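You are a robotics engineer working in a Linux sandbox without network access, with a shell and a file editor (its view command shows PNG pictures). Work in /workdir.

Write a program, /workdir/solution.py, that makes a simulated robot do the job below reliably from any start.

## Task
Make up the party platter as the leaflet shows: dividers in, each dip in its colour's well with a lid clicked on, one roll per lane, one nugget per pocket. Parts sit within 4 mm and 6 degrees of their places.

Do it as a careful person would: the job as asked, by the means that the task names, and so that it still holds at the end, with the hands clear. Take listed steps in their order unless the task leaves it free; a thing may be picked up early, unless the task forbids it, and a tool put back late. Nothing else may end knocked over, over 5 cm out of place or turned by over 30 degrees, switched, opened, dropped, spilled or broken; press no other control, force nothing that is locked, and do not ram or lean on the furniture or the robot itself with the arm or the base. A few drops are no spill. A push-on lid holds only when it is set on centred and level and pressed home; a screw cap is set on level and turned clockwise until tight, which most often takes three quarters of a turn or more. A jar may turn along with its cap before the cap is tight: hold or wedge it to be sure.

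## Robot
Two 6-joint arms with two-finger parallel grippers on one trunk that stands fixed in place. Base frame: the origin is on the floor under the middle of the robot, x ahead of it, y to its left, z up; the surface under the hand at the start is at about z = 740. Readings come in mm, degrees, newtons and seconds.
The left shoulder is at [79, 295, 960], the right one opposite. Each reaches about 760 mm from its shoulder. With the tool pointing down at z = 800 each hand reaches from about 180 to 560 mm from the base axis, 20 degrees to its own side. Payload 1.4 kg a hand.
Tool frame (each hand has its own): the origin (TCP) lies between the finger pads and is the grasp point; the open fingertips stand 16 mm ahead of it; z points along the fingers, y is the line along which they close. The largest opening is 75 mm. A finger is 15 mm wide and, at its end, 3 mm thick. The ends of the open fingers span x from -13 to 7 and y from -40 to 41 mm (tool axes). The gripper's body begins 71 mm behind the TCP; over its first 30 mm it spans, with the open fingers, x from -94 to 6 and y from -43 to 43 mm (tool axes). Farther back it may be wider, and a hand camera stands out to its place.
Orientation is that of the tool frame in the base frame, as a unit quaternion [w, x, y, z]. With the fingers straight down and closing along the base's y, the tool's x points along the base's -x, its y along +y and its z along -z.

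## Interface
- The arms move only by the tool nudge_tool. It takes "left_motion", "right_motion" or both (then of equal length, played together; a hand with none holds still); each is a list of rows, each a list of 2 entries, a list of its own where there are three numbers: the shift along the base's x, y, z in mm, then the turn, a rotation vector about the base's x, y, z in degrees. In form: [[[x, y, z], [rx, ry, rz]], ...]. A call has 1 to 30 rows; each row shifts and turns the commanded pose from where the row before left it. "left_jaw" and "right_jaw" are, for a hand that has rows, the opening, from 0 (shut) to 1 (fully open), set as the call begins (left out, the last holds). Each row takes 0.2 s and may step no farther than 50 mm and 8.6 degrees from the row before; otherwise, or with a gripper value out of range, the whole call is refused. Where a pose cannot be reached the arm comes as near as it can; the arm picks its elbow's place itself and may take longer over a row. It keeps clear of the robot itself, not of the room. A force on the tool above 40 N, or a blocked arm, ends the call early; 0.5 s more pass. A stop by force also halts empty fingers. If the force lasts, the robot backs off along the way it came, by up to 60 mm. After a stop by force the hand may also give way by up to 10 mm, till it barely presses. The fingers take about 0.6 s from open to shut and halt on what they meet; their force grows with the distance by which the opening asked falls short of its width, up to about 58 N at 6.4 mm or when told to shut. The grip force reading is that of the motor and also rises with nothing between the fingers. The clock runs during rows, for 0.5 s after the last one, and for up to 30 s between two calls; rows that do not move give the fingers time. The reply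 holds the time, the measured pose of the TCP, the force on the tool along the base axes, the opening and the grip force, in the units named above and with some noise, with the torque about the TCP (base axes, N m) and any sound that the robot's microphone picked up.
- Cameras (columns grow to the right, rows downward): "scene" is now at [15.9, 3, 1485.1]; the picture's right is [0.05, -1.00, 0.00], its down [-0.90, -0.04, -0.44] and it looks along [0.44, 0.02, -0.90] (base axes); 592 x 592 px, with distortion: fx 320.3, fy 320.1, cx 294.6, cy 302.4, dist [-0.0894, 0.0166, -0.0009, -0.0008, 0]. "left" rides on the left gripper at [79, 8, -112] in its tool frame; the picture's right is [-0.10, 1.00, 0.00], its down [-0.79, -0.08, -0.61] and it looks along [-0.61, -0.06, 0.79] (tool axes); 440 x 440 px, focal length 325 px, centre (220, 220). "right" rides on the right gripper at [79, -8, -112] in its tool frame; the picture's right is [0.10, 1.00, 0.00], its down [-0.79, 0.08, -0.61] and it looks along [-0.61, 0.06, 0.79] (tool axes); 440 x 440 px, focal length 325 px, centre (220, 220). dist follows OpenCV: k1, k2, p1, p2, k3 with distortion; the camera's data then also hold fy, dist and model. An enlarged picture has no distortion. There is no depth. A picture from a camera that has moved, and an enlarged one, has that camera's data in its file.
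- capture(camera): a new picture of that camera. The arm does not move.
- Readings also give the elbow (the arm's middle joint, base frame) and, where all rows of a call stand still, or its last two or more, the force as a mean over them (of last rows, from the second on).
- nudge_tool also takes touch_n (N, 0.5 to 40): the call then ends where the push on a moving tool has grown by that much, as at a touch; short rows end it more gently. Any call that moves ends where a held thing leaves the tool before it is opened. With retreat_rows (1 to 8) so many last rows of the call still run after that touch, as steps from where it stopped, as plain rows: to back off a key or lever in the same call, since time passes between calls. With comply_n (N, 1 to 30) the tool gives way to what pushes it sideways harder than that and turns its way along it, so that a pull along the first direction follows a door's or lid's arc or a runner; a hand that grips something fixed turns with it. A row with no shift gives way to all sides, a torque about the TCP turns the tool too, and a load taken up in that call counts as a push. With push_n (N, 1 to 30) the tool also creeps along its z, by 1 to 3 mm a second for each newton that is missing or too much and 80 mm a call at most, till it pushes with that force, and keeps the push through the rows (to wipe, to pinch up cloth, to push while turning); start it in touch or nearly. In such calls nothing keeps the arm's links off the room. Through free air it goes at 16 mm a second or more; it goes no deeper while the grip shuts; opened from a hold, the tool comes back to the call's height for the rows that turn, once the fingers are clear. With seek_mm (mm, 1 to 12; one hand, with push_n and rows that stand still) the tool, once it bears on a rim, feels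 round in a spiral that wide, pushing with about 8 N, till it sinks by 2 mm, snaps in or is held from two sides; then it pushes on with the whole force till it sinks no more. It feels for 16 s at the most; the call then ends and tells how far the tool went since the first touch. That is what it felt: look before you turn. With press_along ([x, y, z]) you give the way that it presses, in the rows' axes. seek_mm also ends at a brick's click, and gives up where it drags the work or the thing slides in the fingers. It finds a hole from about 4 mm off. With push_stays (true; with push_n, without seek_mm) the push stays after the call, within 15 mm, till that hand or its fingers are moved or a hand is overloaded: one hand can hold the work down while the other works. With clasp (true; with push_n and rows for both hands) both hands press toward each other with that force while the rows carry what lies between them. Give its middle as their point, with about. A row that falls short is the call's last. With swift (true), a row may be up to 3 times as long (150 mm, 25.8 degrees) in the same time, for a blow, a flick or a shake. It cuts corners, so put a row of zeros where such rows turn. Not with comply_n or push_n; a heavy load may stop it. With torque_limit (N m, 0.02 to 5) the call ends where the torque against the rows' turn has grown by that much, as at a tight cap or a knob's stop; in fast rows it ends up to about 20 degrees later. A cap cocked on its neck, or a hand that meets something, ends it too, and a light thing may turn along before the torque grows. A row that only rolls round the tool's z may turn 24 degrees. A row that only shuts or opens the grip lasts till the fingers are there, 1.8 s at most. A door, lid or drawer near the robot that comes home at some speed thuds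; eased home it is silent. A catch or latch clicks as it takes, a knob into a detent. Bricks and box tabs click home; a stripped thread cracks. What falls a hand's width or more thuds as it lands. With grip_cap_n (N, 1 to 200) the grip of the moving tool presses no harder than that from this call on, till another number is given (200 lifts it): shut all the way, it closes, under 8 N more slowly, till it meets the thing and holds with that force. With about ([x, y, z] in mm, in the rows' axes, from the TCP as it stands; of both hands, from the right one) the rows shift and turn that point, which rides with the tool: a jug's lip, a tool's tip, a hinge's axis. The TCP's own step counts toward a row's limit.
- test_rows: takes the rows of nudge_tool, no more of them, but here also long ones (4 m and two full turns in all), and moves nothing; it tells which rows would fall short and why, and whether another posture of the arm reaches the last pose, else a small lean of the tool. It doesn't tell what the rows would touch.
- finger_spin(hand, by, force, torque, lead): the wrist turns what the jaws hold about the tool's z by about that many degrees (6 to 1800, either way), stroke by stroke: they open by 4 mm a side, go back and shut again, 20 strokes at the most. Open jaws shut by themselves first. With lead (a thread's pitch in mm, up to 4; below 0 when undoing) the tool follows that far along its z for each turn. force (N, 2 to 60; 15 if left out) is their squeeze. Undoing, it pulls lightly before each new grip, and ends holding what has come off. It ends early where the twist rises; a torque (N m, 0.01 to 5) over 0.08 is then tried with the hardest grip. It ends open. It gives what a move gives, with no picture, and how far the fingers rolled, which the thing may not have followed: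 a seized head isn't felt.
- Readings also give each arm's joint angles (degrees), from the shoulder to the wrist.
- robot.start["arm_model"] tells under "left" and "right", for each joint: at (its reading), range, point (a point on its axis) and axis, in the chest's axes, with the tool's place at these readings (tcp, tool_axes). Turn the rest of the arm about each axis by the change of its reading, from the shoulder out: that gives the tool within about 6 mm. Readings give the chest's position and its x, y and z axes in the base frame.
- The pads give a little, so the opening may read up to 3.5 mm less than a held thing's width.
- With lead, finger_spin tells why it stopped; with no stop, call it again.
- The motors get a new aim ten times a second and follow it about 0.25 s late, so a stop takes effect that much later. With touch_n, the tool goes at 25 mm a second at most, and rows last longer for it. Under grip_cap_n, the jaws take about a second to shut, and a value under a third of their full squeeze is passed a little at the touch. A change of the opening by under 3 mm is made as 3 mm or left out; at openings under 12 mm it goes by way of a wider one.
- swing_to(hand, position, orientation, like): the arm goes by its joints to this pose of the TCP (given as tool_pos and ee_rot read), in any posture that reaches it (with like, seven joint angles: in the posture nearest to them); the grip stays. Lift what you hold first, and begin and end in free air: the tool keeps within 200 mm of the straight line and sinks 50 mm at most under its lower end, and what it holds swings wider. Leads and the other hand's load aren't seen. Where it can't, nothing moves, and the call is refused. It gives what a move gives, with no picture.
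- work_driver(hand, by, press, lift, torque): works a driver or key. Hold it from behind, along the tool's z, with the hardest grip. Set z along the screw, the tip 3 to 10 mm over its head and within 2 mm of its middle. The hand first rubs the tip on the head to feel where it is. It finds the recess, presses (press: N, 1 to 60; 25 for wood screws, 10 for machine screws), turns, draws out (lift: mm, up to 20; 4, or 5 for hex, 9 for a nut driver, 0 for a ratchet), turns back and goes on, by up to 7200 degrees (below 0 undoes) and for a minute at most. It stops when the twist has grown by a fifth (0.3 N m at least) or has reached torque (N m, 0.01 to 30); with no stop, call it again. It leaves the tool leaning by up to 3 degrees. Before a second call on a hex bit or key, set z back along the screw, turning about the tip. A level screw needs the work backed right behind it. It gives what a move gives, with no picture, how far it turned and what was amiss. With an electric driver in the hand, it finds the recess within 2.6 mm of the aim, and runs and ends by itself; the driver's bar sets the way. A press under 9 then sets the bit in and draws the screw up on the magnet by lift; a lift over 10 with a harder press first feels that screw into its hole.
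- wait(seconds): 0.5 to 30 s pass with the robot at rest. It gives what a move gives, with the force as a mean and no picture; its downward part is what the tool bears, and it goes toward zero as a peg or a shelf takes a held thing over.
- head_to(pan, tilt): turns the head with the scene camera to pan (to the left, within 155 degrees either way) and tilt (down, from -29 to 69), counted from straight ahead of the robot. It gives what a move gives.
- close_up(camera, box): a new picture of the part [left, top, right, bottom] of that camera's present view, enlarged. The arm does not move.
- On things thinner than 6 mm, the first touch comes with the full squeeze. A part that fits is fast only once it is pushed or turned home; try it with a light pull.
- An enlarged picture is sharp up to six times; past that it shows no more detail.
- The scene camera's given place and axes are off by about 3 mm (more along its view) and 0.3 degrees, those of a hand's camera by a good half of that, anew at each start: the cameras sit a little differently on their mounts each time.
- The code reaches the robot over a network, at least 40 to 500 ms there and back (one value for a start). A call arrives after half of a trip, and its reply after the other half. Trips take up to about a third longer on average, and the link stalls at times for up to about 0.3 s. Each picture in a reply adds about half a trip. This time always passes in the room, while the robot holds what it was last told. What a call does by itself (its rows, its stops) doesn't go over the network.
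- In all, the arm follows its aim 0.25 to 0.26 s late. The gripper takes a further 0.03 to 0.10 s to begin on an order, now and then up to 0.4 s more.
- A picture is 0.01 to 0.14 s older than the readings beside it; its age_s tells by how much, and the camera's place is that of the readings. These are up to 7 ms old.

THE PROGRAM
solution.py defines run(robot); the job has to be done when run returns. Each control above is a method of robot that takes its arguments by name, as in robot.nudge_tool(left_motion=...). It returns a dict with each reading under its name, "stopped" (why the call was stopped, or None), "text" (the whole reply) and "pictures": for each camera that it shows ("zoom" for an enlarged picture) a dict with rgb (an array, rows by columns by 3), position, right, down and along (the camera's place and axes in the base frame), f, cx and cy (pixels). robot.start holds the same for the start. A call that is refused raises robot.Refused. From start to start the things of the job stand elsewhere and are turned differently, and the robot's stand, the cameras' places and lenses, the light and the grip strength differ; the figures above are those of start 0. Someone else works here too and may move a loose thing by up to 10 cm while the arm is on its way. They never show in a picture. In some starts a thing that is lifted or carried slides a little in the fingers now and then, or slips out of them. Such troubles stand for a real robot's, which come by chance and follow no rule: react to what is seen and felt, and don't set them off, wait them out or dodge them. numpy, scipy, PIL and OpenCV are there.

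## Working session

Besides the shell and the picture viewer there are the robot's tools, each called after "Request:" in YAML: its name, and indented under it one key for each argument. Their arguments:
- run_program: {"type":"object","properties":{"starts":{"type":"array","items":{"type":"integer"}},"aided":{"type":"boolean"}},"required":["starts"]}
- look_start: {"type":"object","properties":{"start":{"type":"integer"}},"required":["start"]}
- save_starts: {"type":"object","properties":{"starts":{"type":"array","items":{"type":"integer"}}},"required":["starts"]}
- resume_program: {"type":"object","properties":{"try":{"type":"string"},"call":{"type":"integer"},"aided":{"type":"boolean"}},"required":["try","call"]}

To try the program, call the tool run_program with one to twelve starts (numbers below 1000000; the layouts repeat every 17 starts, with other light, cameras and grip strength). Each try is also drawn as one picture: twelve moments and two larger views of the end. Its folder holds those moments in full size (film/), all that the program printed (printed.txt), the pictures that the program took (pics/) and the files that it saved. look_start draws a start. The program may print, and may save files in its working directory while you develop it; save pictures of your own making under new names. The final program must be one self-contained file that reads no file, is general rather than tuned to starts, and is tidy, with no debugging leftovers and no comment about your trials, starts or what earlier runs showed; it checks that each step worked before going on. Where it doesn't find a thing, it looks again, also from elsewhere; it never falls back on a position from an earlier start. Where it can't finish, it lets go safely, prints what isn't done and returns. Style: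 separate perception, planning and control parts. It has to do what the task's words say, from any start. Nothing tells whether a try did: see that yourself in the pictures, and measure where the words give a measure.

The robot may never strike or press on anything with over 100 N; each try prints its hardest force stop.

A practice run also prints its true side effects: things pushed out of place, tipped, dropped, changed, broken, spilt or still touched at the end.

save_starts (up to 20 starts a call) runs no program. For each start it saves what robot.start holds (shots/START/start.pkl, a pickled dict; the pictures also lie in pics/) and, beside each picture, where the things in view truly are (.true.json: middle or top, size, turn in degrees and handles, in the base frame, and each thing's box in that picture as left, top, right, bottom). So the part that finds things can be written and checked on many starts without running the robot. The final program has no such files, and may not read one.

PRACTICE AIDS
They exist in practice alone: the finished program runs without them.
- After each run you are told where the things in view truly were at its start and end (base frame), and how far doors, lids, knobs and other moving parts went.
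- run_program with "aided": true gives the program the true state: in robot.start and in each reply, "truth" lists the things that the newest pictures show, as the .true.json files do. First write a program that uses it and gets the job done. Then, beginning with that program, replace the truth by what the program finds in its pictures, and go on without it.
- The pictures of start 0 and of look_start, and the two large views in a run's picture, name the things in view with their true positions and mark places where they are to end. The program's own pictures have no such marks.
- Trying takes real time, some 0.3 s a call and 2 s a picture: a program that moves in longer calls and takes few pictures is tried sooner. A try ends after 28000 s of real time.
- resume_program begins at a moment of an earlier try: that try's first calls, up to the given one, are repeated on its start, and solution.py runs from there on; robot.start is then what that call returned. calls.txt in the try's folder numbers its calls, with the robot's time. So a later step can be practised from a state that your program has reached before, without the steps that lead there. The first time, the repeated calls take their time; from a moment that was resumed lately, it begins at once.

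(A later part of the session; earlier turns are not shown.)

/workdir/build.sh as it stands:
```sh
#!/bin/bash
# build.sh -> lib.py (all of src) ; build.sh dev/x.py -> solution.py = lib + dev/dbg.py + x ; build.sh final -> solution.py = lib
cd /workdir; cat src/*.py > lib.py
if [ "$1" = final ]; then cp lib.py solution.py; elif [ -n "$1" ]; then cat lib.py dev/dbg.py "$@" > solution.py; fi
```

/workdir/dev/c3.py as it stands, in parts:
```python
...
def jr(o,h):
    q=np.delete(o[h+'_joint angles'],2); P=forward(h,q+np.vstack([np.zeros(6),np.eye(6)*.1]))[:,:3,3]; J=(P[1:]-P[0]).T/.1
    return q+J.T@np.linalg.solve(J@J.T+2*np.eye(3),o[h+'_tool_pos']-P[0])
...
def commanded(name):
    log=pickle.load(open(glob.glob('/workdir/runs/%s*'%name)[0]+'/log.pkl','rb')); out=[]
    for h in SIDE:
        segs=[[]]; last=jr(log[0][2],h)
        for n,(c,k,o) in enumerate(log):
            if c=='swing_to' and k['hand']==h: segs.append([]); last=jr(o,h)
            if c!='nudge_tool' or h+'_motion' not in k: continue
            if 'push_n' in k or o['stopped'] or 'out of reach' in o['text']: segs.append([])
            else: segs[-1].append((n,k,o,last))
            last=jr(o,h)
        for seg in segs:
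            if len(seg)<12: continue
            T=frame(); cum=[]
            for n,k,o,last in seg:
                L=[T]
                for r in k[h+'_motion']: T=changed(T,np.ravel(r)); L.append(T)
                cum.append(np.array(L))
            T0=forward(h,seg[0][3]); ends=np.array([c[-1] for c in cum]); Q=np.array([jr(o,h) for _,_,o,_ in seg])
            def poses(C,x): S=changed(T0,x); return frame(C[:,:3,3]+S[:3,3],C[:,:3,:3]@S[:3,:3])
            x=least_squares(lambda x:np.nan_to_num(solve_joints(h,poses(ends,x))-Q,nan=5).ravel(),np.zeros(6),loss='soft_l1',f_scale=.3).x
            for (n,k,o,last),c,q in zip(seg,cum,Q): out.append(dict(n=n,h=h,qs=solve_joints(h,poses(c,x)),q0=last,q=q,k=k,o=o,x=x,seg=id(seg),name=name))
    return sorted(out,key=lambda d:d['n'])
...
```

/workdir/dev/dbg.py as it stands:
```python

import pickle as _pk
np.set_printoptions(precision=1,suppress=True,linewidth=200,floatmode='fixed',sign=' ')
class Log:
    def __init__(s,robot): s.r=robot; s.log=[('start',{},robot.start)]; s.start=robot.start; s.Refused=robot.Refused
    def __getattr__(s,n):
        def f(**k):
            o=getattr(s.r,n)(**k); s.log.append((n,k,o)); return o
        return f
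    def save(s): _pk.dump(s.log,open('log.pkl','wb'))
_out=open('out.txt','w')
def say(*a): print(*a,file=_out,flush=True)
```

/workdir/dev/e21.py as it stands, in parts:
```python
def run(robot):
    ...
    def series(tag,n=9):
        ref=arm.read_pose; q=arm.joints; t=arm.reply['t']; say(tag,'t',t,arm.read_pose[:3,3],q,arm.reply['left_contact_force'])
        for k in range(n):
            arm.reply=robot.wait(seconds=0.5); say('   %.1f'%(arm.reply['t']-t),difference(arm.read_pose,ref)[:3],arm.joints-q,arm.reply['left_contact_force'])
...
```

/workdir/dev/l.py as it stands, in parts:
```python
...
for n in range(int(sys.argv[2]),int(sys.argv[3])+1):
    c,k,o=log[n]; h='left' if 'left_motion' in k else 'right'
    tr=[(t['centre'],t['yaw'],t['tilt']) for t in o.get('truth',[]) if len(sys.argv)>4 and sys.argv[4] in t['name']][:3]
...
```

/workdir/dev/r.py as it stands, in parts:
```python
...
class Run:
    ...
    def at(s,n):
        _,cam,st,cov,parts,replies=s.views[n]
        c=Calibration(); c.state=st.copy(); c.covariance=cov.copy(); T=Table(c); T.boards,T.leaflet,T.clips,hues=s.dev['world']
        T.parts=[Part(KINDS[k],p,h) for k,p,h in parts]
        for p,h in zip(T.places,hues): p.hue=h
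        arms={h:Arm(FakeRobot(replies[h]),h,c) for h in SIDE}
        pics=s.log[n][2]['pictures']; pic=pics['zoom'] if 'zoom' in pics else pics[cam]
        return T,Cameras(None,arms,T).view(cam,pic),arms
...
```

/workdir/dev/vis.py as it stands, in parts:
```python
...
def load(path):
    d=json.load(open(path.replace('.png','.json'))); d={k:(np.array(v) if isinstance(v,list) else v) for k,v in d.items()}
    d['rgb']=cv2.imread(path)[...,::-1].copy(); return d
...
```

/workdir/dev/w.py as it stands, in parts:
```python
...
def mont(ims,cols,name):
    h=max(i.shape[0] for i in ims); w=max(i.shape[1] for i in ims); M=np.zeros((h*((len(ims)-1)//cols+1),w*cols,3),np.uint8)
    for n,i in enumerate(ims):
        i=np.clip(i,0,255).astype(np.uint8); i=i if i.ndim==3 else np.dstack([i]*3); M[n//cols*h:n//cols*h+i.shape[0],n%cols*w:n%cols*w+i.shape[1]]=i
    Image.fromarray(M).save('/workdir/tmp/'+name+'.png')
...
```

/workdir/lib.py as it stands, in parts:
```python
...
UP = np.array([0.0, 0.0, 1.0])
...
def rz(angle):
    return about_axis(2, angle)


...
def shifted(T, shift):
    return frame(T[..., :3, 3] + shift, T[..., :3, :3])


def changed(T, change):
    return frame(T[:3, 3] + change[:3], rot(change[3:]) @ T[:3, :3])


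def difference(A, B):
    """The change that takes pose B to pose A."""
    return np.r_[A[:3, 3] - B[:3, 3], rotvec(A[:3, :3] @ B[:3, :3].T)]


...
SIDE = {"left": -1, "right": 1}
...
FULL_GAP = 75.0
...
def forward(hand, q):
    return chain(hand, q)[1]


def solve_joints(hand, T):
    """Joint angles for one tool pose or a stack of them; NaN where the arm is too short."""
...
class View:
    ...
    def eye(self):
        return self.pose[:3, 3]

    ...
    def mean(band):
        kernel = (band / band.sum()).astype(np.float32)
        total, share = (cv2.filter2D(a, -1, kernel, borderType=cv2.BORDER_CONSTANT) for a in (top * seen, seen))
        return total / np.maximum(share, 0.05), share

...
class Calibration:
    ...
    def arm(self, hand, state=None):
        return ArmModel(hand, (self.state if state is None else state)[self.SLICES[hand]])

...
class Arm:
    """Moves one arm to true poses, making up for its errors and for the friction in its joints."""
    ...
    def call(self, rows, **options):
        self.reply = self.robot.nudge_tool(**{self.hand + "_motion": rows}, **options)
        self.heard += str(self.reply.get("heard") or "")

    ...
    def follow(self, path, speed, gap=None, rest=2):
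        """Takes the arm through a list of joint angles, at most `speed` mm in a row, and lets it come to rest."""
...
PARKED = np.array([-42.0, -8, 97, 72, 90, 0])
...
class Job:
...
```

```bash
cd /workdir/dev && cat > c4.py <<'EOF'
from c3 import *
log=pickle.load(open('/workdir/runs/019_start7/log.pkl','rb')); h='left'
q=jr(log[0][2],h); T=forward(h,q)
for n,(c,k,o) in enumerate(log):
    if c=='nudge_tool' and 'left_motion' in k:
        c0=solve_joints(h,T); q0=jr(log[n-1][2],h)
        for r in k['left_motion']: T=changed(T,np.ravel(r))
        c1=solve_joints(h,T); q=jr(o,h)
        print(n,'dcmd',c1-c0,'dq',q-q0,'e',c1-q,difference(T,forward(h,q))[:3],o['left_contact_force'])
EOF
python3 c4.py; python3 - <<'EOF'
import pickle,numpy as np
np.set_printoptions(precision=2,suppress=True,linewidth=200)
log=pickle.load(open('/workdir/runs/017_start7/log.pkl','rb'))
for n in (332,333,334,342):
    print(n); print(np.array(log[n][1]['left_motion']).reshape(-1,6))
EOF
```

```text
2 dcmd [ -4.36  40.92 -31.65 -19.65 -20.07  88.37] dq [ -4.13  40.30 -30.94 -19.54 -19.69  88.10] e [-0.19  0.62 -0.70 -0.11 -0.35  0.27] [ 2.78  0.23 -1.36] [-12.2, 2.9, 0.6]
12 dcmd [ 0.00  0.86  1.13 -1.99  0.00  0.00] dq [-0.01  1.01  0.37 -1.73 -0.00  0.09] e [-0.15  0.50  0.10 -0.34 -0.36  0.28] [ 0.06  0.65 -4.24] [-0.2, -1.0, 1.2]
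20 dcmd [ 0.00  0.31  0.33 -0.64  0.00  0.00] dq [-0.01  0.25  0.20 -0.52  0.01  0.00] e [-0.14  0.57  0.16 -0.44 -0.37  0.27] [-0.11  0.54 -5.06] [-0.7, 0.1, 0.4]
28 dcmd [ 0.00  0.32  0.31 -0.63  0.00  0.00] dq [ 0.01  0.49  0.07 -0.63 -0.00  0.01] e [-0.11  0.37  0.38 -0.44 -0.26  0.26] [-0.70  0.72 -4.57] [-4.5, 1.3, 0.5]
36 dcmd [-0.09  0.91 -1.77  0.90 -0.02 -0.09] dq [-0.02  1.14 -1.68  0.70  0.01  0.00] e [-0.17  0.10  0.30 -0.26 -0.28  0.17] [-0.11  1.03 -1.76] [-5.5, 0.8, -0.1]
44 dcmd [ 0.09 -0.91  1.77 -0.90  0.02  0.09] dq [ 0.05 -0.07  1.49 -0.73 -0.00  0.00] e [-0.11 -0.72  0.61 -0.42 -0.26  0.26] [ 0.91  0.21  4.33] [3.1, -0.5, 0.3]
52 dcmd [ 0.00 -1.49 -1.77  3.27  0.00  0.00] dq [-0.02 -1.29 -1.60  3.09  0.01  0.00] e [-0.09 -0.92  0.43 -0.25 -0.26  0.26] [ 1.41 -0.08  6.93] [-1.6, 0.8, -0.7]
60 dcmd [-44.70 -37.55  64.00 -10.03  -1.73 -48.69] dq [-44.65 -37.84  64.28 -10.54  -1.81 -48.29] e [-0.13 -0.56  0.15  0.23 -0.17 -0.23] [-0.58 -0.02  2.52] [3.4, 3.8, -1.3]
70 dcmd [ 0.00  1.73  0.88 -2.61  0.00  0.00] dq [-0.08  0.94  0.94 -2.47  0.00  0.01] e [ 0.10  0.19  0.05  0.02 -0.18 -0.23] [-0.59 -1.31 -0.67] [0.3, 0.1, 1.0]
78 dcmd [ 0.00  0.60  0.26 -0.86  0.00  0.00] dq [ 0.09  0.59  0.24 -0.66  0.00 -0.01] e [-0.01  0.21  0.05 -0.20 -0.17 -0.22] [-0.01 -0.32 -0.94] [-1.3, -0.1, 1.3]
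86 dcmd [ 0.00  0.61  0.25 -0.86  0.00  0.00] dq [-0.07  0.63  0.06 -0.95 -0.01 -0.09] e [ 0.06  0.19  0.23 -0.12 -0.16 -0.13] [-1.19 -1.43 -1.27] [0.1, -0.1, 0.6]
94 dcmd [ 0.27  0.41 -0.67  0.15 -0.03  0.28] dq [ 0.18  0.32 -0.11 -0.02  0.01  0.10] e [ 0.18  0.26 -0.38  0.03 -0.13  0.06] [ 1.90 -0.31  0.01] [-1.1, -0.7, 0.5]
102 dcmd [-0.27 -0.41  0.67 -0.15  0.03 -0.28] dq [-0.19 -0.03  0.23 -0.16 -0.02 -0.11] e [ 0.09 -0.11  0.09  0.04 -0.08 -0.12] [-0.31 -0.82  0.44] [0.7, -0.3, 1.7]
110 dcmd [ 0.00 -2.94 -1.39  4.33  0.00  0.00] dq [-0.04 -2.75 -1.12  4.25  0.04  0.10] e [ 0.05 -0.29 -0.20  0.11 -0.13 -0.22] [ 1.39  0.20  2.12] [-3.1, -2.8, 0.0]
332
[[-0.55  0.45 -1.78  0.06  0.11 -0.1 ]
 [-0.55  0.45 -1.78  0.06  0.11 -0.1 ]
 [-0.56  0.46 -1.77  0.06  0.11 -0.1 ]
 [-0.57  0.46 -1.77  0.06  0.11 -0.1 ]
 [ 0.    0.    0.    0.    0.    0.  ]
 [ 0.    0.    0.    0.    0.    0.  ]]
333
[[ 0.62 -0.05  1.9  -0.06 -0.19  0.14]
 [ 0.61 -0.05  1.9  -0.06 -0.19  0.14]
 [ 0.61 -0.05  1.9  -0.06 -0.19  0.14]
 [ 0.    0.    0.    0.    0.    0.  ]
 [ 0.    0.    0.    0.    0.    0.  ]]
334
[[ 0.2  -0.36 -0.38  0.02  0.04 -0.08]
 [ 0.19 -0.36 -0.38  0.02  0.04 -0.08]
 [ 0.19 -0.36 -0.38  0.02  0.04 -0.08]
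 [ 0.18 -0.36 -0.39  0.02  0.04 -0.08]
 [ 0.18 -0.35 -0.39  0.02  0.04 -0.08]
 [ 0.17 -0.35 -0.39  0.02  0.04 -0.08]
 [ 0.    0.    0.    0.    0.    0.  ]
 [ 0.    0.    0.    0.    0.    0.  ]]
342
[[ 0.98 -0.13  0.56  0.02 -0.13  0.01]
 [ 0.98 -0.13  0.57  0.02 -0.13  0.01]
 [ 0.97 -0.12  0.57  0.02 -0.13  0.01]
 [ 0.97 -0.12  0.57  0.02 -0.13  0.01]
 [ 0.96 -0.12  0.57  0.02 -0.13  0.01]
 [ 0.    0.    0.    0.    0.    0.  ]
 [ 0.    0.    0.    0.    0.    0.  ]]
```

```bash
cd /workdir/dev && cat > c5.py <<'EOF'
from c3 import *
D=[d for name in ('017_start7','017_start8','015_start8','016_start8') for d in commanded(name) if np.isfinite(d['qs']).all() and np.isfinite(d['q']).all()]
pickle.dump([{k:v for k,v in d.items() if k!='o'}|{'F':d['o'][d['h']+'_contact_force'],'g':d['o'][d['h']+'_finger_force']} for d in D],open('/workdir/tmp/D.pkl','wb'))
print(len(D))
EOF
python3 c5.py; cat > c6.py <<'EOF'
from c3 import *
D=pickle.load(open('/workdir/tmp/D.pkl','rb'))
# small moves in free air
S=[d for d in D if abs(d['qs'][-1]-d['qs'][0]).max()<8 and forward(d['h'],d['q'])[2,3]>785 and len(d['qs'])<12]
print(len(S))
for lo,hi in ((25,45),(45,60),(60,80),(80,100),(100,170)):
  for held in (0,1):
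    s=[d for d in S if lo<=d['q'][2]<hi and (d['g']>2)==held]
    if len(s)<8: continue
    out=[]
    for j in range(6):
        best=[]
        for F in np.arange(0,1,.05):
            r=[]
            for d in s:
                q=d['q0'][j]; 
                for c in d['qs'][1:,j]: q=np.clip(q,c-F,c+F)
                r.append(d['q'][j]-q)
            r=np.array(r); best.append((np.std(r),F,r.mean()))
        out.append('%.2f/%.2f/%+.2f'%min(best))
    print(lo,hi,'held' if held else 'free',len(s),*out)
EOF
python3 c6.py
```

```text
2907
1624
25 45 free 11 0.08/0.05/+0.01 0.83/0.55/+0.52 1.77/0.00/-0.94 0.50/0.30/+0.20 0.15/0.15/+0.02 0.11/0.10/+0.10
25 45 held 17 0.10/0.00/+0.10 0.49/0.10/-0.31 0.89/0.00/+0.92 0.45/0.10/-0.44 0.09/0.05/-0.06 0.09/0.20/+0.01
45 60 free 81 0.09/0.25/-0.01 0.38/0.65/+0.17 0.60/0.50/+0.04 0.40/0.35/-0.13 0.23/0.25/-0.01 0.16/0.25/+0.01
45 60 held 239 0.11/0.15/+0.00 0.41/0.60/+0.26 0.75/0.40/-0.06 0.43/0.25/-0.06 0.15/0.25/+0.02 0.23/0.35/+0.02
60 80 free 135 0.11/0.10/+0.02 0.32/0.60/+0.26 0.61/0.20/-0.21 0.37/0.20/+0.03 0.17/0.25/-0.07 0.23/0.50/+0.01
60 80 held 364 0.10/0.20/+0.02 0.60/0.65/+0.03 0.71/0.60/+0.19 0.49/0.35/-0.15 0.39/0.95/+0.08 0.25/0.80/+0.05
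80 100 free 89 0.18/0.20/+0.03 0.46/0.65/+0.07 0.67/0.60/+0.21 0.38/0.35/-0.16 0.14/0.20/-0.03 0.22/0.30/+0.05
80 100 held 124 0.10/0.20/+0.01 0.32/0.50/+0.26 0.49/0.40/-0.00 0.44/0.30/-0.05 0.19/0.25/-0.06 0.22/0.25/-0.03
100 170 free 347 0.16/0.25/-0.00 0.31/0.35/+0.18 0.24/0.25/+0.11 0.30/0.25/-0.17 0.13/0.25/-0.02 0.24/0.30/+0.01
100 170 held 217 0.19/0.35/+0.02 0.48/0.50/+0.27 0.31/0.30/+0.15 0.54/0.35/-0.19 0.14/0.25/-0.03 0.21/0.40/+0.02
```

```bash
cd /workdir/dev && cat > c7.py <<'EOF'
from c3 import *
D=pickle.load(open('/workdir/tmp/D.pkl','rb'))
P=[(a,b) for a,b in zip(D,D[1:]) if a['name']==b['name'] and a['h']==b['h'] and a['seg']==b['seg'] and b['n']-a['n']<3 and abs(b['qs'][-1]-b['qs'][0]).max()<8 and forward(b['h'],b['q'])[2,3]>785]
def mono(d,j):
    x=np.diff(d['qs'][:,j]); return np.sign(x.sum()) if abs(x.sum())>.3 and (x*np.sign(x.sum())>-.02).all() else 0
for lo,hi in ((25,60),(60,80),(80,100),(100,170)):
  for held in (0,1):
    s=[(a,b) for a,b in P if lo<=b['q'][2]<hi and (b['g']>2)==held]
    o1=[];o2=[]
    for j in range(6):
        r=[((b['qs'][-1]-b['qs'][0])[j]-(b['q']-b['q0'])[j])*mono(b,j) for a,b in s if mono(b,j) and mono(a,j)==mono(b,j) and (a['q']-a['q0'])[j]*mono(a,j)>.15]
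        o1.append('%+.2f±%.2f(%d)'%(np.mean(r),np.std(r),len(r)) if len(r)>3 else '-')
        r=[((b['qs'][-1]-b['qs'][0])[j]-(b['q']-b['q0'])[j])*mono(b,j) for a,b in s if mono(b,j) and mono(a,j)==-mono(b,j) and (a['q']-a['q0'])[j]*mono(a,j)>.15]
        o2.append('%+.2f±%.2f(%d)'%(np.mean(r),np.std(r),len(r)) if len(r)>3 else '-')
    print(lo,hi,'held' if held else 'free','same',*o1); print('            rev',*o2)
EOF
python3 c7.py
```

```text
25 60 free same - -0.05±0.41(14) +0.01±0.92(21) +0.02±0.44(29) - +0.12±0.10(4)
            rev - +0.48±0.39(9) +0.04±0.67(17) +0.33±0.38(9) +0.20±0.11(7) +0.36±0.10(11)
25 60 held same +0.07±0.12(7) -0.08±0.24(41) -0.21±0.54(48) -0.09±0.43(103) +0.06±0.21(9) +0.02±0.23(8)
            rev +0.18±0.09(8) +0.71±0.36(23) +0.15±0.62(78) +0.31±0.47(40) +0.28±0.14(12) +0.21±0.17(23)
60 80 free same -0.11±0.12(4) -0.03±0.23(32) -0.16±0.36(20) -0.04±0.34(60) - -0.01±0.20(4)
            rev +0.27±0.12(10) +0.79±0.18(8) +0.12±0.47(42) +0.18±0.32(13) +0.36±0.18(15) +0.28±0.14(12)
60 80 held same +0.13±0.08(4) +0.20±0.62(87) -0.10±0.45(62) -0.01±0.47(141) -0.03±0.11(6) +0.11±0.10(4)
            rev +0.22±0.11(19) +0.82±0.26(41) +0.19±0.47(110) +0.32±0.45(52) +0.32±0.14(28) +0.34±0.15(40)
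80 100 free same -0.07±0.19(7) -0.07±0.22(22) -0.02±0.26(15) +0.06±0.25(37) -0.10±0.15(4) -0.02±0.16(10)
            rev +0.22±0.09(6) +0.81±0.19(7) +0.26±0.37(10) +0.40±0.23(7) +0.23±0.16(14) +0.26±0.18(10)
80 100 held same +0.02±0.09(6) -0.02±0.30(40) +0.00±0.30(12) +0.00±0.33(58) -0.02±0.24(9) -0.06±0.10(5)
            rev +0.24±0.07(9) +0.75±0.22(15) +0.31±0.27(28) +0.37±0.35(15) +0.35±0.13(14) +0.31±0.16(28)
100 170 free same -0.10±0.12(13) -0.02±0.20(221) -0.00±0.29(82) -0.00±0.25(251) -0.03±0.15(9) -0.04±0.21(18)
            rev +0.24±0.15(51) +0.56±0.23(20) +0.23±0.18(52) +0.29±0.18(9) +0.34±0.13(46) +0.30±0.21(68)
100 170 held same -0.22±0.15(5) +0.10±0.35(126) +0.03±0.29(63) +0.05±0.45(130) +0.21±0.16(4) -0.08±0.17(10)
            rev +0.21±0.15(11) +0.59±0.22(41) +0.51±0.31(38) +0.55±0.34(29) +0.38±0.17(14) +0.32±0.17(14)
```

```bash
cd /workdir/dev && cat > c8.py <<'EOF'
from c3 import *
D=pickle.load(open('/workdir/tmp/D.pkl','rb'))
S=[d for d in D if abs(d['qs'][-1]-d['qs'][0]).max()<8 and forward(d['h'],d['q'])[2,3]>785 and len(d['qs'])<14]
# pitch (q2+q3+q4) change: measured vs commanded
X=[];Y=[]
for d in S:
    R=np.array(d['k'][d['h']+'_motion']).reshape(-1,6); ax=rz(SIDE[d['h']]*d['q'][0])[:,1]
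    m=difference(forward(d['h'],d['q']),forward(d['h'],d['q0']))
    X.append([R.sum(0)[3:]@ax,(R.round(1)-R).sum(0)[3:]@ax,(R.round(2)-R).sum(0)[3:]@ax, *np.sign((d['q']-d['q0'])[1:4])]); Y.append(m[3:]@ax)
X=np.array(X);Y=np.array(Y); print(X.std(0),Y.std())
b=np.linalg.lstsq(X,Y,rcond=None)[0]; print(b,(Y-X@b).std())
EOF
python3 c8.py; cat /workdir/runs/017_start7/calls.txt | sed -n '333,335p' | cut -c1-700
```

```text
[ 0.73  0.09  0.01  0.76  0.92  0.76] 0.7165125678563985
[ 0.80  0.04  0.38 -0.03 -0.07  0.05] 0.4090583088420728
333 783.3 s nudge_tool
334 785.7 s nudge_tool
335 787.9 s nudge_tool
```

```bash
cd /workdir && cat > dev/e22.py <<'EOF'

def jr(o,h='left'):
    q=np.delete(o[h+'_joint angles'],2); P=forward(h,q+np.vstack([np.zeros(6),np.eye(6)*.1]))[:,:3,3]; J=(P[1:]-P[0]).T/.1
    return q+J.T@np.linalg.solve(J@J.T+2*np.eye(3),o[h+'_tool_pos']-P[0])
def run(robot):
    np.set_printoptions(precision=2)
    robot=Log(robot); job=Job(robot); arm=job.arms['left']; h='left'
    job.arms['right'].follow(np.linspace(job.arms['right'].joints, PARKED, 12)[1:], 35, FULL_GAP)
    S={'T':forward(h,jr(robot.start))}
    def go(qs,rest=0,show=True,**k):
        rows=[]
        for q in qs: T=forward(h,q); rows.append(difference(T,S['T']).reshape(2,3).tolist()); S['T']=T
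        rows+=[Arm.STILL]*rest; arm.call(rows,**k); m=jr(arm.reply)
        if show: say('  e',qs[-1]-m,difference(S['T'],forward(h,m))[:3],arm.reply['left_contact_force'],arm.reply['stopped'] or '')
    Q=np.array([15.8,60.6,53,55,70.5,108.3]); go(np.linspace(jr(robot.start),Q,26)[1:],3)
    say('still');  [go([Q],1) for _ in range(6)]
    say('still 8 rows');  [go([Q],7) for _ in range(4)]
    for j,step,n in ((2,.3,1),(2,-.3,5),(3,.3,1),(3,-.3,5),(1,.3,1),(1,-.3,5)):
        say('joint',j+1,step,n)
        for _ in range(7):
            N=Q+np.eye(6)[j]*step; go(np.linspace(Q,N,n+1)[1:]); Q=N
    for dz,n in ((-3,1),(3,4),(-1,1),(1,1)):
        say('z',dz,n)
        for _ in range(7):
            N=solve_joints(h,shifted(forward(h,Q),UP*dz)); go(np.linspace(Q,N,n+1)[1:]); Q=N
    robot.save()
EOF
./build.sh dev/e22.py
```

```text
(no output)
```

Request:
run_program:
  starts: [7]

```text
start 7: the program ran to its end; ended at 119 s after 82 calls; force stops 0; side effects: none; picture: runs/020_start7/film.png
truly, at the start (base frame, mm): party platter middle [463.0, -53.0, 755.0], turned -91.0 degrees; platter divider middle [445.0, -443.0, 767.0], turned -90.0 degrees; platter divider middle [445.0, -489.0, 767.0], turned -90.0 degrees; golden spring roll middle [293.0, 340.0, 760.0], turned -88.0 degrees; golden spring roll middle [351.0, 346.0, 760.0], turned -93.0 degrees; golden spring roll middle [409.0, 339.0, 760.0], turned -90.0 degrees; golden spring roll middle [467.0, 345.0, 760.0], turned -94.0 degrees; golden spring roll middle [539.0, 376.0, 760.0], turned 96.0 degrees; golden nugget middle [292.0, 209.0, 759.0], turned -86.0 degrees; golden nugget middle [350.0, 217.0, 759.0], turned -97.0 degrees; golden nugget middle [408.0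, 208.0, 759.0], turned 91.0 degrees; golden nugget middle [468.0, 201.0, 759.0], turned 89.0 degrees; golden nugget middle [524.0, 207.0, 759.0], turned 85.0 degrees; golden nugget middle [598.0, 230.0, 759.0], turned 11.0 degrees; chilli dip cup middle [435.0, -289.0, 764.0], turned -90.0 degrees; mustard dip cup middle [613.0, -379.0, 764.0], turned 40.0 degrees
truly, at the end (base frame, mm): party platter middle [463.0, -53.0, 755.0], turned -91.0 degrees; platter divider middle [445.0, -443.0, 767.0], turned -90.0 degrees; platter divider middle [445.0, -489.0, 767.0], turned -90.0 degrees; golden spring roll middle [293.0, 340.0, 760.0], turned -88.0 degrees; golden spring roll middle [351.0, 346.0, 760.0], turned -93.0 degrees; golden spring roll middle [409.0, 339.0, 760.0], turned -90.0 degrees; golden spring roll middle [467.0, 345.0, 760.0], turned -94.0 degrees; golden spring roll middle [539.0, 376.0, 760.0], turned 96.0 degrees; golden spring roll middle [626.0, 333.0, 758.0], turned 151.0 degrees; golden nugget middle [292.0, 209.0, 759.0], turned -86.0 degrees; golden nugget middle [350.0, 217.0, 759.0], turned -97.0 degrees; golden nugget middle [408.0, 208.0, 759.0], turned 91.0 degrees; golden nugget middle [468.0, 201.0, 759.0], turned 89.0 degrees; golden nugget middle [524.0, 207.0, 759.0], turned 85.0 degrees; golden nugget middle [598.0, 230.0, 759.0], turned 11.0 degrees; chilli dip cup middle [435.0, -289.0, 764.0], turned -90.0 degrees
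```

```bash
cd /workdir && cut -c1-110 runs/020_start7/out.txt
```

```text
  e [-0.06  0.53 -0.74  0.54 -0.28  0.21] [ 0.28 -0.18 -1.05] [0.8, 0.1, 0.6] 
still
  e [-0.06  0.52 -0.74  0.55 -0.28  0.21] [ 0.29 -0.18 -0.96] [1.5, -0.2, 0.2] 
  e [-0.06  0.52 -0.74  0.55 -0.28  0.21] [ 0.29 -0.18 -0.96] [0.6, 0.4, 0.2] 
  e [-0.05  0.55 -0.80  0.58 -0.28  0.21] [ 0.31 -0.29 -0.95] [0.5, -0.9, 0.6] 
  e [-0.05  0.54 -0.80  0.58 -0.28  0.20] [ 0.31 -0.29 -0.86] [0.9, -0.1, 0.6] 
  e [-0.05  0.54 -0.80  0.58 -0.28  0.20] [ 0.31 -0.29 -0.86] [1.0, -0.1, -0.1] 
  e [-0.04  0.53 -0.81  0.57 -0.28  0.21] [ 0.40 -0.38 -0.76] [0.7, -0.5, 0.4] 
still 8 rows
  e [-0.04  0.53 -0.81  0.57 -0.28  0.21] [ 0.40 -0.38 -0.76] [0.9, -0.2, 1.1] 
  e [-0.01  0.51 -0.82  0.57 -0.19  0.21] [ 0.41 -0.48 -0.66] [0.3, 0.0, 0.4] 
  e [-0.01  0.50 -0.82  0.58 -0.20  0.20] [ 0.41 -0.48 -0.56] [0.5, 0.1, 0.5] 
  e [ 0.01  0.50 -0.83  0.57 -0.20  0.21] [ 0.41 -0.67 -0.46] [0.7, 0.0, -0.3] 
joint 3 0.3 1
  e [-0.14  0.19 -0.32  0.19 -0.29  0.20] [ 0.74  0.47  0.24] [-10.7, 2.8, -0.5] 
  e [-0.13  0.20 -0.30  0.50 -0.29 -0.10] [-0.74  0.74 -0.35] [-2.8, 1.0, 0.7] 
  e [-0.12  0.32 -0.48  0.51 -0.29 -0.10] [-0.23  0.50 -0.42] [8.0, -2.1, -0.5] 
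  e [-0.14  0.22 -0.29  0.40 -0.28 -0.10] [-0.34  0.77 -0.39] [0.5, -0.4, 0.8] 
  e [-0.02  0.20 -0.11  0.39 -0.29  0.00] [-1.56 -0.15 -1.16] [-0.1, -0.9, 1.1] 
  e [-0.03  0.19 -0.69  0.61 -0.19 -0.00] [ 0.44 -0.29  1.67] [-11.2, 1.7, 0.2] 
  e [-0.13  0.15  0.12 -0.11 -0.28 -0.10] [-0.30  0.59 -1.46] [-2.2, 0.2, 0.1] 
joint 3 -0.3 5
  e [-0.10 -0.15  0.81 -0.57 -0.31 -0.01] [-1.05  0.51 -1.83] [-0.9, -0.1, 0.2] 
  e [-0.09 -0.14  0.02 -0.06 -0.11 -0.11] [ 0.67  0.44  1.42] [-1.0, -0.2, -0.2] 
  e [-0.08 -0.20  0.39 -0.21 -0.11 -0.10] [-0.34  0.58  0.20] [-0.3, -0.1, 0.2] 
  e [-0.18 -0.04 -0.61  0.51 -0.11 -0.10] [ 1.47  1.01  3.26] [-6.4, 0.9, -0.4] 
  e [-0.10 -0.01  0.04  0.34 -0.01 -0.11] [-1.02  1.23 -0.45] [0.8, 0.3, 1.2] 
  e [-0.02 -0.12  0.29  0.10  0.00 -0.10] [-1.36  0.57 -0.56] [-8.1, 1.4, 0.5] 
  e [-0.05 -0.40  0.90 -0.31 -0.01 -0.10] [-1.78  0.93 -0.77] [-3.1, 0.4, 0.5] 
joint 4 0.3 1
  e [-0.02 -0.30  0.38  0.18  0.01 -0.10] [-1.65  0.62  0.54] [6.0, -1.2, 0.5] 
  e [ 0.02 -0.39  0.47  0.06  0.00 -0.09] [-1.52  0.23  1.06] [1.2, -0.5, 0.2] 
  e [-0.03 -0.36  0.24  0.47 -0.01 -0.11] [-1.91  0.79  1.65] [2.8, -0.5, 1.0] 
  e [ 0.02 -0.32  0.38  0.08 -0.01 -0.10] [-1.42  0.12  0.90] [3.0, -1.1, -0.2] 
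  e [-0.00 -0.29  0.31  0.40  0.00 -0.10] [-2.18  0.62  0.73] [6.1, -1.7, -0.1] 
  e [ 0.01 -0.35  0.40  0.12 -0.01 -0.11] [-1.53  0.31  1.05] [1.5, -0.8, 0.8] 
  e [-0.10 -0.38  0.19  0.27 -0.09 -0.09] [-0.73  0.93  2.42] [-11.3, 4.1, -0.1] 
joint 4 -0.3 5
  e [-0.10 -0.37  0.75 -0.37 -0.09 -0.11] [-0.83  1.01 -0.03] [-1.5, 1.7, -0.4] 
  e [-0.09 -0.42  1.08 -0.71 -0.10 -0.10] [-0.98  0.92 -0.97] [4.4, -0.6, -2.0] 
  e [-0.14 -0.34  0.50 -0.18 -0.10 -0.10] [-0.41  1.20  0.79] [-2.5, 1.1, -0.3] 
  e [-0.06 -0.32  0.40  0.01  0.09 -0.10] [-0.85  1.02  0.67] [-1.4, 0.0, 0.2] 
  e [-0.11 -0.22 -0.00  0.31  0.10 -0.10] [-0.09  1.41  1.65] [2.0, -0.6, 0.0] 
  e [-0.13 -0.24 -0.01  0.32  0.10 -0.10] [-0.03  1.51  1.83] [2.2, -0.7, 0.3] 
  e [-0.12 -0.11 -0.09  0.41  0.10 -0.20] [-0.37  1.51  0.93] [-8.8, 1.9, -0.3] 
joint 2 0.3 1
  e [-0.09 -0.15  0.81 -0.36  0.08 -0.11] [-1.48  1.49 -2.68] [-11.4, 2.6, 0.0] 
  e [-0.13  0.16  0.81 -0.17  0.10 -0.11] [-2.63  2.26 -5.78] [3.5, 0.1, 0.5] 
  e [-0.19  0.24  0.17  0.50  0.09 -0.10] [-2.20  2.76 -3.77] [-9.5, 2.3, 1.1] 
  e [-0.14  0.27 -0.02  0.59  0.11 -0.10] [-1.98  2.24 -3.15] [-2.8, 1.2, 0.3] 
  e [-0.07  0.30  0.19  0.29  0.09 -0.10] [-2.26  1.55 -4.23] [6.0, -1.5, -0.3] 
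  e [-0.12 -0.04  0.40 -0.08  0.10 -0.20] [-0.95  1.63 -1.82] [5.4, -0.7, -1.1] 
  e [-0.21 -0.05  0.54 -0.08  0.11 -0.20] [-1.16  2.64 -2.48] [-3.3, 1.7, 0.2] 
joint 2 -0.3 5
  e [-0.19 -0.30  0.54 -0.16  0.09 -0.21] [-0.34  2.23 -0.02] [-2.6, 0.5, -0.1] 
  e [-0.10 -0.08 -0.48  0.51  0.10 -0.20] [ 0.84  0.94  2.58] [4.0, -0.5, -0.8] 
  e [-0.28 -0.02 -0.19  0.13  0.19 -0.31] [ 1.54  2.75  0.75] [-11.7, 3.2, -0.2] 
  e [-0.14 -0.02 -0.68  0.54  0.20 -0.21] [ 1.71  1.35  2.93] [-0.2, -0.9, -1.1] 
  e [-0.13 -0.15 -0.72  0.50  0.20 -0.20] [ 2.25  1.17  4.33] [0.9, 0.1, -1.6] 
  e [-0.15 -0.03 -0.51  0.51  0.18 -0.20] [ 1.10  1.60  2.13] [3.4, -0.8, -1.0] 
  e [-0.14 -0.32 -0.29  0.22  0.21 -0.20] [ 1.83  1.40  4.02] [-0.5, 1.1, -1.0] 
z -3 1
  e [-0.15 -0.17  0.05 -0.20  0.20 -0.20] [ 1.53  1.50  1.22] [0.2, 0.1, -0.3] 
  e [-0.12  0.06 -0.24  0.14  0.21 -0.20] [ 1.01  1.42  0.23] [2.2, -0.9, 0.1] 
  e [-0.16  0.28 -0.24  0.21  0.19 -0.19] [ 0.40  1.93 -1.86] [6.0, -1.7, 0.0] 
  e [-0.08  0.41 -0.15  0.02  0.19 -0.20] [ 0.02  1.22 -3.38] [0.5, -0.5, 1.1] 
  e [-0.12  0.60 -0.08  0.16  0.21 -0.20] [-0.97  2.01 -5.67] [2.8, 0.1, 0.7] 
  e [-0.24  0.68 -0.11  0.18  0.18 -0.21] [-0.66  3.02 -6.27] [5.9, -2.1, 0.2] 
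  e [-0.09  0.64  0.11 -0.17  0.20 -0.19] [-0.99  1.63 -6.76] [0.1, -0.8, 1.6] 
z 3 4
  e [-0.22  0.50 -0.53  0.65  0.21 -0.20] [-0.08  2.71 -2.87] [12.4, -2.1, -1.6] 
  e [-0.03  0.22 -1.19  1.09  0.19 -0.11] [ 1.15  0.40  2.81] [-9.0, 1.5, -0.5] 
  e [-0.11  0.29 -1.71  1.32  0.21 -0.20] [ 2.81  0.82  4.64] [1.4, 0.1, -1.0] 
  e [-0.09  0.14 -1.19  1.02  0.21 -0.19] [ 1.81  0.93  3.65] [-0.2, 0.1, -1.1] 
  e [-0.10  0.24 -1.30  1.09  0.19 -0.21] [ 1.74  0.91  3.22] [7.5, -2.1, -1.1] 
  e [-0.02  0.37 -1.43  1.10  0.20 -0.10] [ 1.73  0.21  2.73] [2.5, -1.7, -1.1] 
  e [-0.04  0.20 -1.39  1.01  0.21 -0.10] [ 2.32  0.31  4.23] [0.4, -0.2, -1.1] 
z -1 1
  e [-0.04  0.27 -1.32  0.88  0.22 -0.09] [ 2.30  0.32  3.24] [1.6, -0.7, -1.3] 
  e [-0.05  0.33 -1.19  0.72  0.22 -0.09] [ 2.20  0.41  2.14] [1.9, -1.0, -1.2] 
  e [-0.06  0.52 -1.37  0.84  0.20 -0.09] [ 2.20  0.44  1.25] [3.9, -1.7, -0.4] 
  e [ 0.01  0.54 -1.45  0.90  0.20 -0.10] [ 2.02 -0.18  1.43] [-3.0, 0.7, -0.4] 
  e [-0.03  0.64 -1.45  0.99  0.22 -0.09] [ 1.70  0.32  0.45] [2.6, -0.9, 0.6] 
  e [-0.03  0.69 -1.35  0.82  0.19 -0.09] [ 1.71  0.24 -0.36] [0.8, 0.4, -0.5] 
  e [-0.11  0.71 -0.96  0.65  0.20 -0.19] [ 0.90  1.32 -2.47] [-2.1, 0.8, -0.7] 
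z 1 1
  e [-0.07  0.65 -1.06  0.83  0.19 -0.10] [ 0.71  1.03 -1.57] [-3.8, 1.0, 0.0] 
  e [-0.06  0.62 -1.13  1.02  0.19 -0.10] [ 0.32  1.03 -1.16] [-0.1, -0.3, -0.5] 
  e [-0.18  0.58 -0.85  0.87  0.20 -0.19] [ 0.20  2.23 -2.06] [9.6, -2.5, -2.2] 
  e [-0.04  0.48 -0.94  0.99  0.21 -0.10] [-0.17  1.00 -0.87] [3.1, -1.5, 0.5] 
  e [-0.10  0.48 -1.36  1.18  0.19 -0.11] [ 1.24  1.11  1.32] [2.3, 0.4, -0.1] 
  e [-0.03  0.54 -1.52  1.20  0.21 -0.10] [ 1.41  0.42  1.53] [2.6, -0.7, -0.3] 
  e [-0.07  0.50 -1.65  1.35  0.20 -0.09] [ 1.70  0.74  2.44] [2.3, -0.9, -0.2] 
```

```bash
cd /workdir && for r in 014_start7 015_start8 016_start8 017_start8; do echo $r; python3 - $r <<'EOF'
import sys,pickle
log=pickle.load(open('runs/%s/log.pkl'%sys.argv[1],'rb'))
for n,(c,k,o) in enumerate(log):
    if c=='nudge_tool' and k.get('grip_cap_n',200)<9:
        h='left' if 'left_motion' in k else 'right'; p=log[n-1][2]; nx=log[n+1][2]
        print(' ',n,h[0],k['grip_cap_n'],round(k[h+'_jaw']*75,1),'from',p[h+'_finger_gap'],'->',o[h+'_finger_gap'],o[h+'_finger_force'],'then',nx[h+'_finger_gap'],nx[h+'_finger_force'],o[h+'_tool_pos'],o[h+'_contact_force'],(o['stopped'] or '')[30:60],o.get('heard') or '')
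EOF
done; ls runs/017_start8; grep -i -n "broken\|dent" runs/017_start8/*.txt | head -5
```

```text
014_start7
015_start8
  939 l 4.5 0.0 from 42.5 -> 22.4 7.2 then 22.4 7.3 [365.1, 404.8, 774.9] [0.6, 0.4, 1.0]  
  964 l 4.5 0.0 from 42.5 -> 22.8 6.3 then 22.8 7.0 [303.6, 418.2, 771.0] [-0.6, -0.2, 0.5]  
  989 l 4.5 0.0 from 42.8 -> 24.7 3.3 then 24.8 2.6 [249.6, 405.8, 775.0] [-0.3, -0.7, 0.1]  
  1013 l 4.5 0.0 from 36.7 -> 18.7 17.4 then 37.2 0.0 [418.9, 150.3, 777.6] [-3.3, 1.8, 6.2]  
  1030 l 4.5 0.0 from 43.2 -> 21.8 6.6 then 21.9 6.1 [493.4, 477.7, 771.5] [-1.9, -1.3, -0.1]  
  1055 l 4.5 0.0 from 33.8 -> 19.7 6.3 then 33.7 0.0 [585.1, 425.4, 776.0] [3.6, -0.6, 0.5]  
  1072 l 4.5 0.0 from 33.7 -> 21.8 6.0 then 21.8 6.7 [373.9, 503.1, 767.6] [0.5, 0.2, 2.0]  
  1095 l 4.5 0.0 from 42.7 -> 21.8 5.3 then 21.8 4.6 [584.3, 429.9, 771.0] [-3.8, -0.8, 0.2]  
  1123 l 4.5 0.0 from 50.8 -> 33.7 8.6 then 33.7 9.0 [423.8, 388.4, 776.9] [-1.0, 0.4, 0.2]  
  1157 r 4.5 0.0 from 45.1 -> 33.8 8.4 then 33.8 8.3 [476.8, -99.5, 772.5] [2.5, 1.9, 1.7]  
  1186 l 4.5 0.0 from 50.7 -> 34.2 7.7 then 34.2 7.8 [562.3, 302.5, 773.1] [-2.8, 1.5, 0.7]  
  1214 r 4.5 0.0 from 44.9 -> 34.0 6.6 then 34.0 6.7 [476.6, -98.4, 771.2] [2.3, 1.0, 0.9]  
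  1237 l 4.5 0.0 from 51.2 -> 34.2 5.4 then 34.2 5.3 [307.9, 275.5, 775.4] [0.9, 0.5, 0.0]  
  1265 l 4.5 0.0 from 51.2 -> 33.8 7.7 then 33.8 8.2 [562.3, 298.6, 774.6] [-1.4, 1.2, -0.1]  
  1293 l 4.5 0.0 from 50.8 -> 34.0 6.4 then 34.0 6.8 [307.6, 280.6, 770.9] [-1.3, -0.4, 0.0]  
  1323 r 4.5 0.0 from 45.1 -> 34.2 6.7 then 34.2 7.1 [325.0, -99.5, 771.4] [-0.5, 0.4, 0.6]  
  1345 r 4.5 0.0 from 45.2 -> 34.3 5.8 then 34.3 5.9 [321.9, -96.1, 771.5] [0.8, 0.7, 1.2]  
  1377 r 4.5 0.0 from 45.2 -> 34.3 5.6 then 34.3 6.3 [399.6, -97.6, 772.9] [-0.6, 0.0, 0.4]  
  1401 l 4.5 0.0 from 51.0 -> 33.8 8.5 then 33.8 8.0 [249.5, 270.6, 776.2] [-0.2, 0.4, 1.3]  
  1434 l 4.5 0.0 from 41.8 -> 33.8 6.5 then 33.8 7.0 [472.4, -60.3, 782.5] [1.5, -2.8, 1.2]  
  1462 r 4.5 0.0 from 41.5 -> 34.9 2.9 then 34.9 3.2 [479.6, -37.7, 774.3] [0.3, -0.2, 0.1]  
  1484 r 4.5 0.0 from 41.8 -> 34.7 7.7 then 34.7 8.4 [401.0, -101.2, 768.5] [0.9, 0.6, 0.6]  
  1507 r 4.5 0.0 from 41.7 -> 34.2 6.9 then 34.2 7.1 [474.9, -38.7, 772.5] [0.7, -1.5, 1.1]  
  1541 l 4.5 0.0 from 44.9 -> 34.3 6.5 then 34.3 7.1 [391.2, -121.4, 783.0] [0.8, -1.2, 0.3]  
  1563 l 4.5 0.0 from 45.2 -> 34.7 7.3 then 34.7 6.8 [471.6, -59.1, 779.5] [-0.1, 0.5, 0.3]  
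  1592 r 4.5 0.0 from 41.1 -> 33.8 6.5 then 33.8 6.8 [474.1, -41.1, 775.0] [2.1, 2.0, 0.9]  
  1617 l 4.5 0.0 from 50.7 -> 33.8 7.1 then 33.8 6.3 [366.2, 265.4, 770.0] [-0.6, 0.5, 0.5]  
  1645 r 4.5 0.0 from 44.9 -> 34.2 6.5 then 34.2 6.1 [323.5, -96.4, 772.0] [1.1, -0.1, 0.8]  
  1671 l 4.5 0.0 from 45.9 -> 36.7 4.6 then 36.7 4.9 [392.4, -64.9, 780.9] [-1.3, 0.7, 0.6]  
  1699 l 4.5 0.0 from 45.7 -> 34.5 3.9 then 34.5 4.4 [397.4, -58.2, 778.3] [0.3, 0.5, 1.4]  
  1727 l 4.5 0.0 from 45.6 -> 34.3 5.0 then 34.3 4.8 [399.5, -61.5, 778.8] [-1.8, 1.9, 0.1]  
  1751 l 4.5 0.0 from 41.3 -> 33.8 7.6 then 33.8 7.5 [400.3, -60.1, 777.2] [-0.6, 1.2, 0.6]  
  1779 l 4.5 0.0 from 51.9 -> 34.5 7.7 then 34.5 8.1 [633.6, 298.2, 770.1] [-2.4, -0.1, 1.2]  
016_start8
017_start8
  413 l 4.5 23.9 from 43.5 -> 22.4 6.9 then 22.4 7.3 [368.5, 405.7, 775.2] [0.2, 0.0, 0.7] the held thing left the tool;  
  451 l 4.5 23.9 from 42.0 -> 23.1 5.6 then 23.3 5.6 [251.4, 407.9, 776.5] [-0.4, 0.1, 0.4] the held thing left the tool;  
  488 l 4.5 23.9 from 42.0 -> 23.3 5.2 then 23.3 5.1 [304.0, 415.3, 773.5] [1.0, 0.1, 1.1] the held thing left the tool;  
  515 l 4.5 23.9 from 42.0 -> 23.3 5.1 then 23.3 5.4 [491.0, 478.7, 771.3] [-0.5, 0.2, 0.0] the held thing left the tool;  
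  535 l 4.5 23.9 from 43.7 -> 23.1 5.8 then 23.1 5.8 [243.1, 510.5, 767.6] [-0.1, 0.6, 0.6] the held thing left the tool;  
  571 l 4.5 23.9 from 42.0 -> 23.1 5.5 then 23.1 5.4 [298.3, 408.4, 771.1] [0.0, 0.2, -0.8] the held thing left the tool;  
  714 l 4.5 23.7 from 42.0 -> 24.5 3.4 then 24.5 3.3 [354.5, 339.9, 774.8] [0.3, -0.3, 0.7]  
  832 l 4.5 23.9 from 42.5 -> 22.1 6.0 then 23.6 0.0 [275.6, 477.8, 767.2] [1.6, 1.3, 1.7] the held thing left the tool;  
  856 l 4.5 23.9 from 42.7 -> 22.6 3.0 then 22.6 2.3 [267.9, 489.3, 772.9] [-0.1, -0.9, 0.4]  
  920 l 4.5 0.0 from 50.7 -> 33.8 7.2 then 33.8 7.2 [419.5, 389.5, 777.7] [0.5, -0.5, 0.9]  
  953 r 4.5 0.0 from 44.9 -> 34.0 6.4 then 34.0 6.7 [477.9, -97.5, 771.6] [0.0, 0.0, 0.1]  
  978 r 4.5 0.0 from 45.1 -> 33.8 4.1 then 33.8 3.3 [481.0, -94.5, 776.5] [-0.6, -0.7, -0.2]  
  1010 l 4.5 0.0 from 50.8 -> 33.7 4.3 then 33.7 4.1 [564.5, 299.9, 781.0] [-3.6, 0.1, -0.1]  
  1035 r 4.5 0.0 from 44.9 -> 34.0 7.1 then 34.0 7.2 [405.3, -99.4, 773.5] [0.0, 0.3, 2.2]  
  1063 l 4.5 0.0 from 50.7 -> 34.0 6.9 then 34.0 6.4 [308.9, 273.8, 774.3] [-1.1, -0.1, -0.2]  
  1090 l 4.5 0.0 from 51.0 -> 33.7 8.4 then 33.7 8.1 [250.7, 273.2, 776.6] [1.1, -1.4, -0.5]  
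  1118 r 4.5 0.0 from 45.1 -> 33.7 8.4 then 33.7 8.3 [479.4, -38.7, 776.5] [-0.2, -0.2, 1.1]  
  1147 r 4.5 0.0 from 44.7 -> 34.0 7.2 then 34.0 6.7 [477.6, -38.6, 772.7] [-2.7, -1.7, 0.3]  
  1180 l 4.5 0.0 from 50.7 -> 33.8 6.8 then 33.8 7.0 [365.0, 268.0, 772.9] [0.2, 0.2, 0.4]  
  1228 l 4.5 0.0 from 55.9 -> 38.9 5.9 then 38.9 6.0 [628.1, 298.4, 768.5] [0.3, -0.8, 0.6]  
  1413 l 4.5 23.7 from 42.5 -> 21.4 6.8 then 24.1 1.7 [373.6, 501.5, 766.9] [1.0, 0.0, -0.4] the held thing left the tool;  
  1436 l 4.5 23.9 from 43.2 -> 21.8 6.1 then 24.1 1.5 [247.7, 523.3, 759.5] [0.3, 0.0, 0.4] the held thing left the tool;  
  1457 l 4.5 23.7 from 43.2 -> 22.1 6.1 then 22.3 6.6 [277.6, 474.6, 772.3] [0.6, 0.0, 0.1] the held thing left the tool;  
  1500 l 4.5 23.9 from 42.0 -> 21.9 7.0 then 23.6 0.1 [267.2, 548.2, 763.4] [-0.8, 0.4, 2.3] the held thing left the tool;  
  1516 l 4.5 23.9 from 42.7 -> 24.5 3.0 then 24.5 2.5 [261.4, 549.5, 768.5] [0.0, 0.5, 1.1]  
  1540 l 4.5 23.9 from 33.3 -> 24.1 2.7 then 24.1 2.5 [423.3, 128.2, 774.6] [-1.5, 0.6, 1.0]  
  1577 l 4.5 23.9 from 33.2 -> 24.1 2.8 then 24.1 2.1 [419.7, 130.6, 774.9] [-0.5, 0.6, 1.3] the held thing left the tool;  
  1615 l 4.5 23.9 from 42.0 -> 24.0 2.5 then 24.0 2.6 [259.1, 490.8, 772.1] [0.1, -0.5, 0.2] the held thing left the tool;  
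calls.txt
dev.pkl
film
film.png
log.pkl
out.txt
pics
printed.txt
solution.py
```

```bash
cd /workdir && ./build.sh dev/trace.py && grep -n "held\|seen\|put\|JAM\|MOVE" runs/017_start8/out.txt | head -24 | cut -c1-170; cd dev; cat > d1.py <<'EOF'
from r import *
ims=[]
for name,ns in (('017_start7',(32,45,46)),('017_start8',(32,45,46))):
    R=Run(name)
    for n in ns:
        n=min(R.views,key=lambda k:abs(k-n)); T,v,arms=R.at(n); print(name,n,v.camera,v.rgb.shape)
        ims.append(cv2.resize(v.rgb,(560,560)))
mont(ims,3,'a')
EOF
python3 d1.py
```

```text
3:#30 t72 MOVE r divider(394,-388)->(400,75) c0.0 y0 t20 l0 a-2 g4/19/14
4:  seen #32 [-2.7  2.8  0.0 -0.0 -0.3  0.4] (32, 32) ERR [-3.3  3.1 -0.0] yaw 0 tilt 0
7:  held #46 [ 0.2 -0.1  0.2  0.1  0.2 -0.0] ('divider', 8, 10) platter (176, 176) ERR [-3.2 -1.0 -0.6] yaw -0 tilt 0
8:  down #51 5 miss [-0.9 -0.7 22.1 -0.0  0.3 -0.0] JAM
9:  push 9 None [ -1.8  -1.2 -11.2  -1.4  -2.1   0.2] [0.3, 2.0, 0.3] stopped in row 10 (right hand): it sank and bears again, or is held from two sides; the commanded po
10:  held #55 [ 1.2  0.8  0.2 -0.0  0.2 -0.1] ('divider', 10, 11) platter (170, 170) ERR [-3.1 -1.8 -0.2] yaw 0 tilt 3
11:  down #68 13 miss [ 3.2  1.6 13.3  0.4 -1.0 -0.3] JAM
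13:  held #72 [-1.4  0.3  0.4 -0.1 -0.2  0.2] ('divider', 15, 15) platter (148, 148) ERR [-4.4 -1.5 -1.0] yaw -0 tilt 0
14:  down #84 12 miss [-0.4 -0.4 17.7  0.2 -0.3 -0.2] JAM
15:  push 9 None [ -0.9  -0.3 -17.9  -0.7   1.8   0.2] [0.7, 1.6, -0.4] stopped in row 10 (right hand): it sank and bears again, or is held from two sides; the commanded 
16:  put #89 (34, 34) [-1.2 -1.1  0.7] [ 2.1  0.3] ERR [-0.9 -1.5  0.7] yaw -0 tilt 0
17:#89 t203 MOVE r divider(372,-340)->(400,-9) c0.0 y0 t15 l0 a-1 g4/19/14
18:  seen #91 [16.9 -1.5  0.1  0.0 -0.6 -0.3] (35, 35) ERR [-5.5  0.9  0.1] yaw -0 tilt 0
21:  held #105 [-0.1 -0.8  0.5  0.0  0.1  0.2] ('divider', 14, 14) platter (243, 243) ERR [-5.8 -1.9  0.8] yaw -0 tilt 1
22:  down #116 11 miss [ 3.0  3.4 22.5  0.7 -0.9 -0.1] JAM
24:  held #120 [-3.9  1.7 -0.1  0.4  0.8 -0.6] ('divider', 23, 23) platter (230, 230) ERR [-0.4 -0.7  0.6] yaw -0 tilt 7
25:  down #130 10 miss [ 0.4  0.3 22.5 -0.1 -0.3  0.1] JAM
26:  push 9 None [ -0.9   0.3 -20.6  -0.4   3.1   0.3] [0.5, 1.1, -0.4] stopped in row 10 (right hand): it sank and bears again, or is held from two sides; the commanded 
27:  put #135 (39, 39) [-0.2  0.1 -0.4] [ 0.2  0.1] ERR [ 0.1 -1.1 -0.4] yaw -0 tilt 0
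28:#135 t304 MOVE r dip(289,-188)->(478,33) c1.0 y60 t20 l0 a0 g50/66/60
29:  seen #137 [-1.6 -0.2 -0.3 -1.9  1.5 -0.1] (60, 60) 
32:  held #150 [ 1.1 -1.3  0.8  0.0  1.8  0.3] ('dip', 52, 52) platter (109, 114) 
33:  down #161 11 miss [ 2.1  1.5 12.6  0.3 -0.2  0.2] JAM
34:  held #163 [-0.4  0.7  0.7 -0.1 -0.0  0.2] ('dip', 51, 52) platter (111, 115) 
017_start7 32 right (440, 440, 3)
017_start7 45 right (440, 440, 3)
017_start7 46 scene (592, 592, 3)
017_start8 32 right (440, 440, 3)
017_start8 45 right (440, 440, 3)
017_start8 46 scene (592, 592, 3)
```

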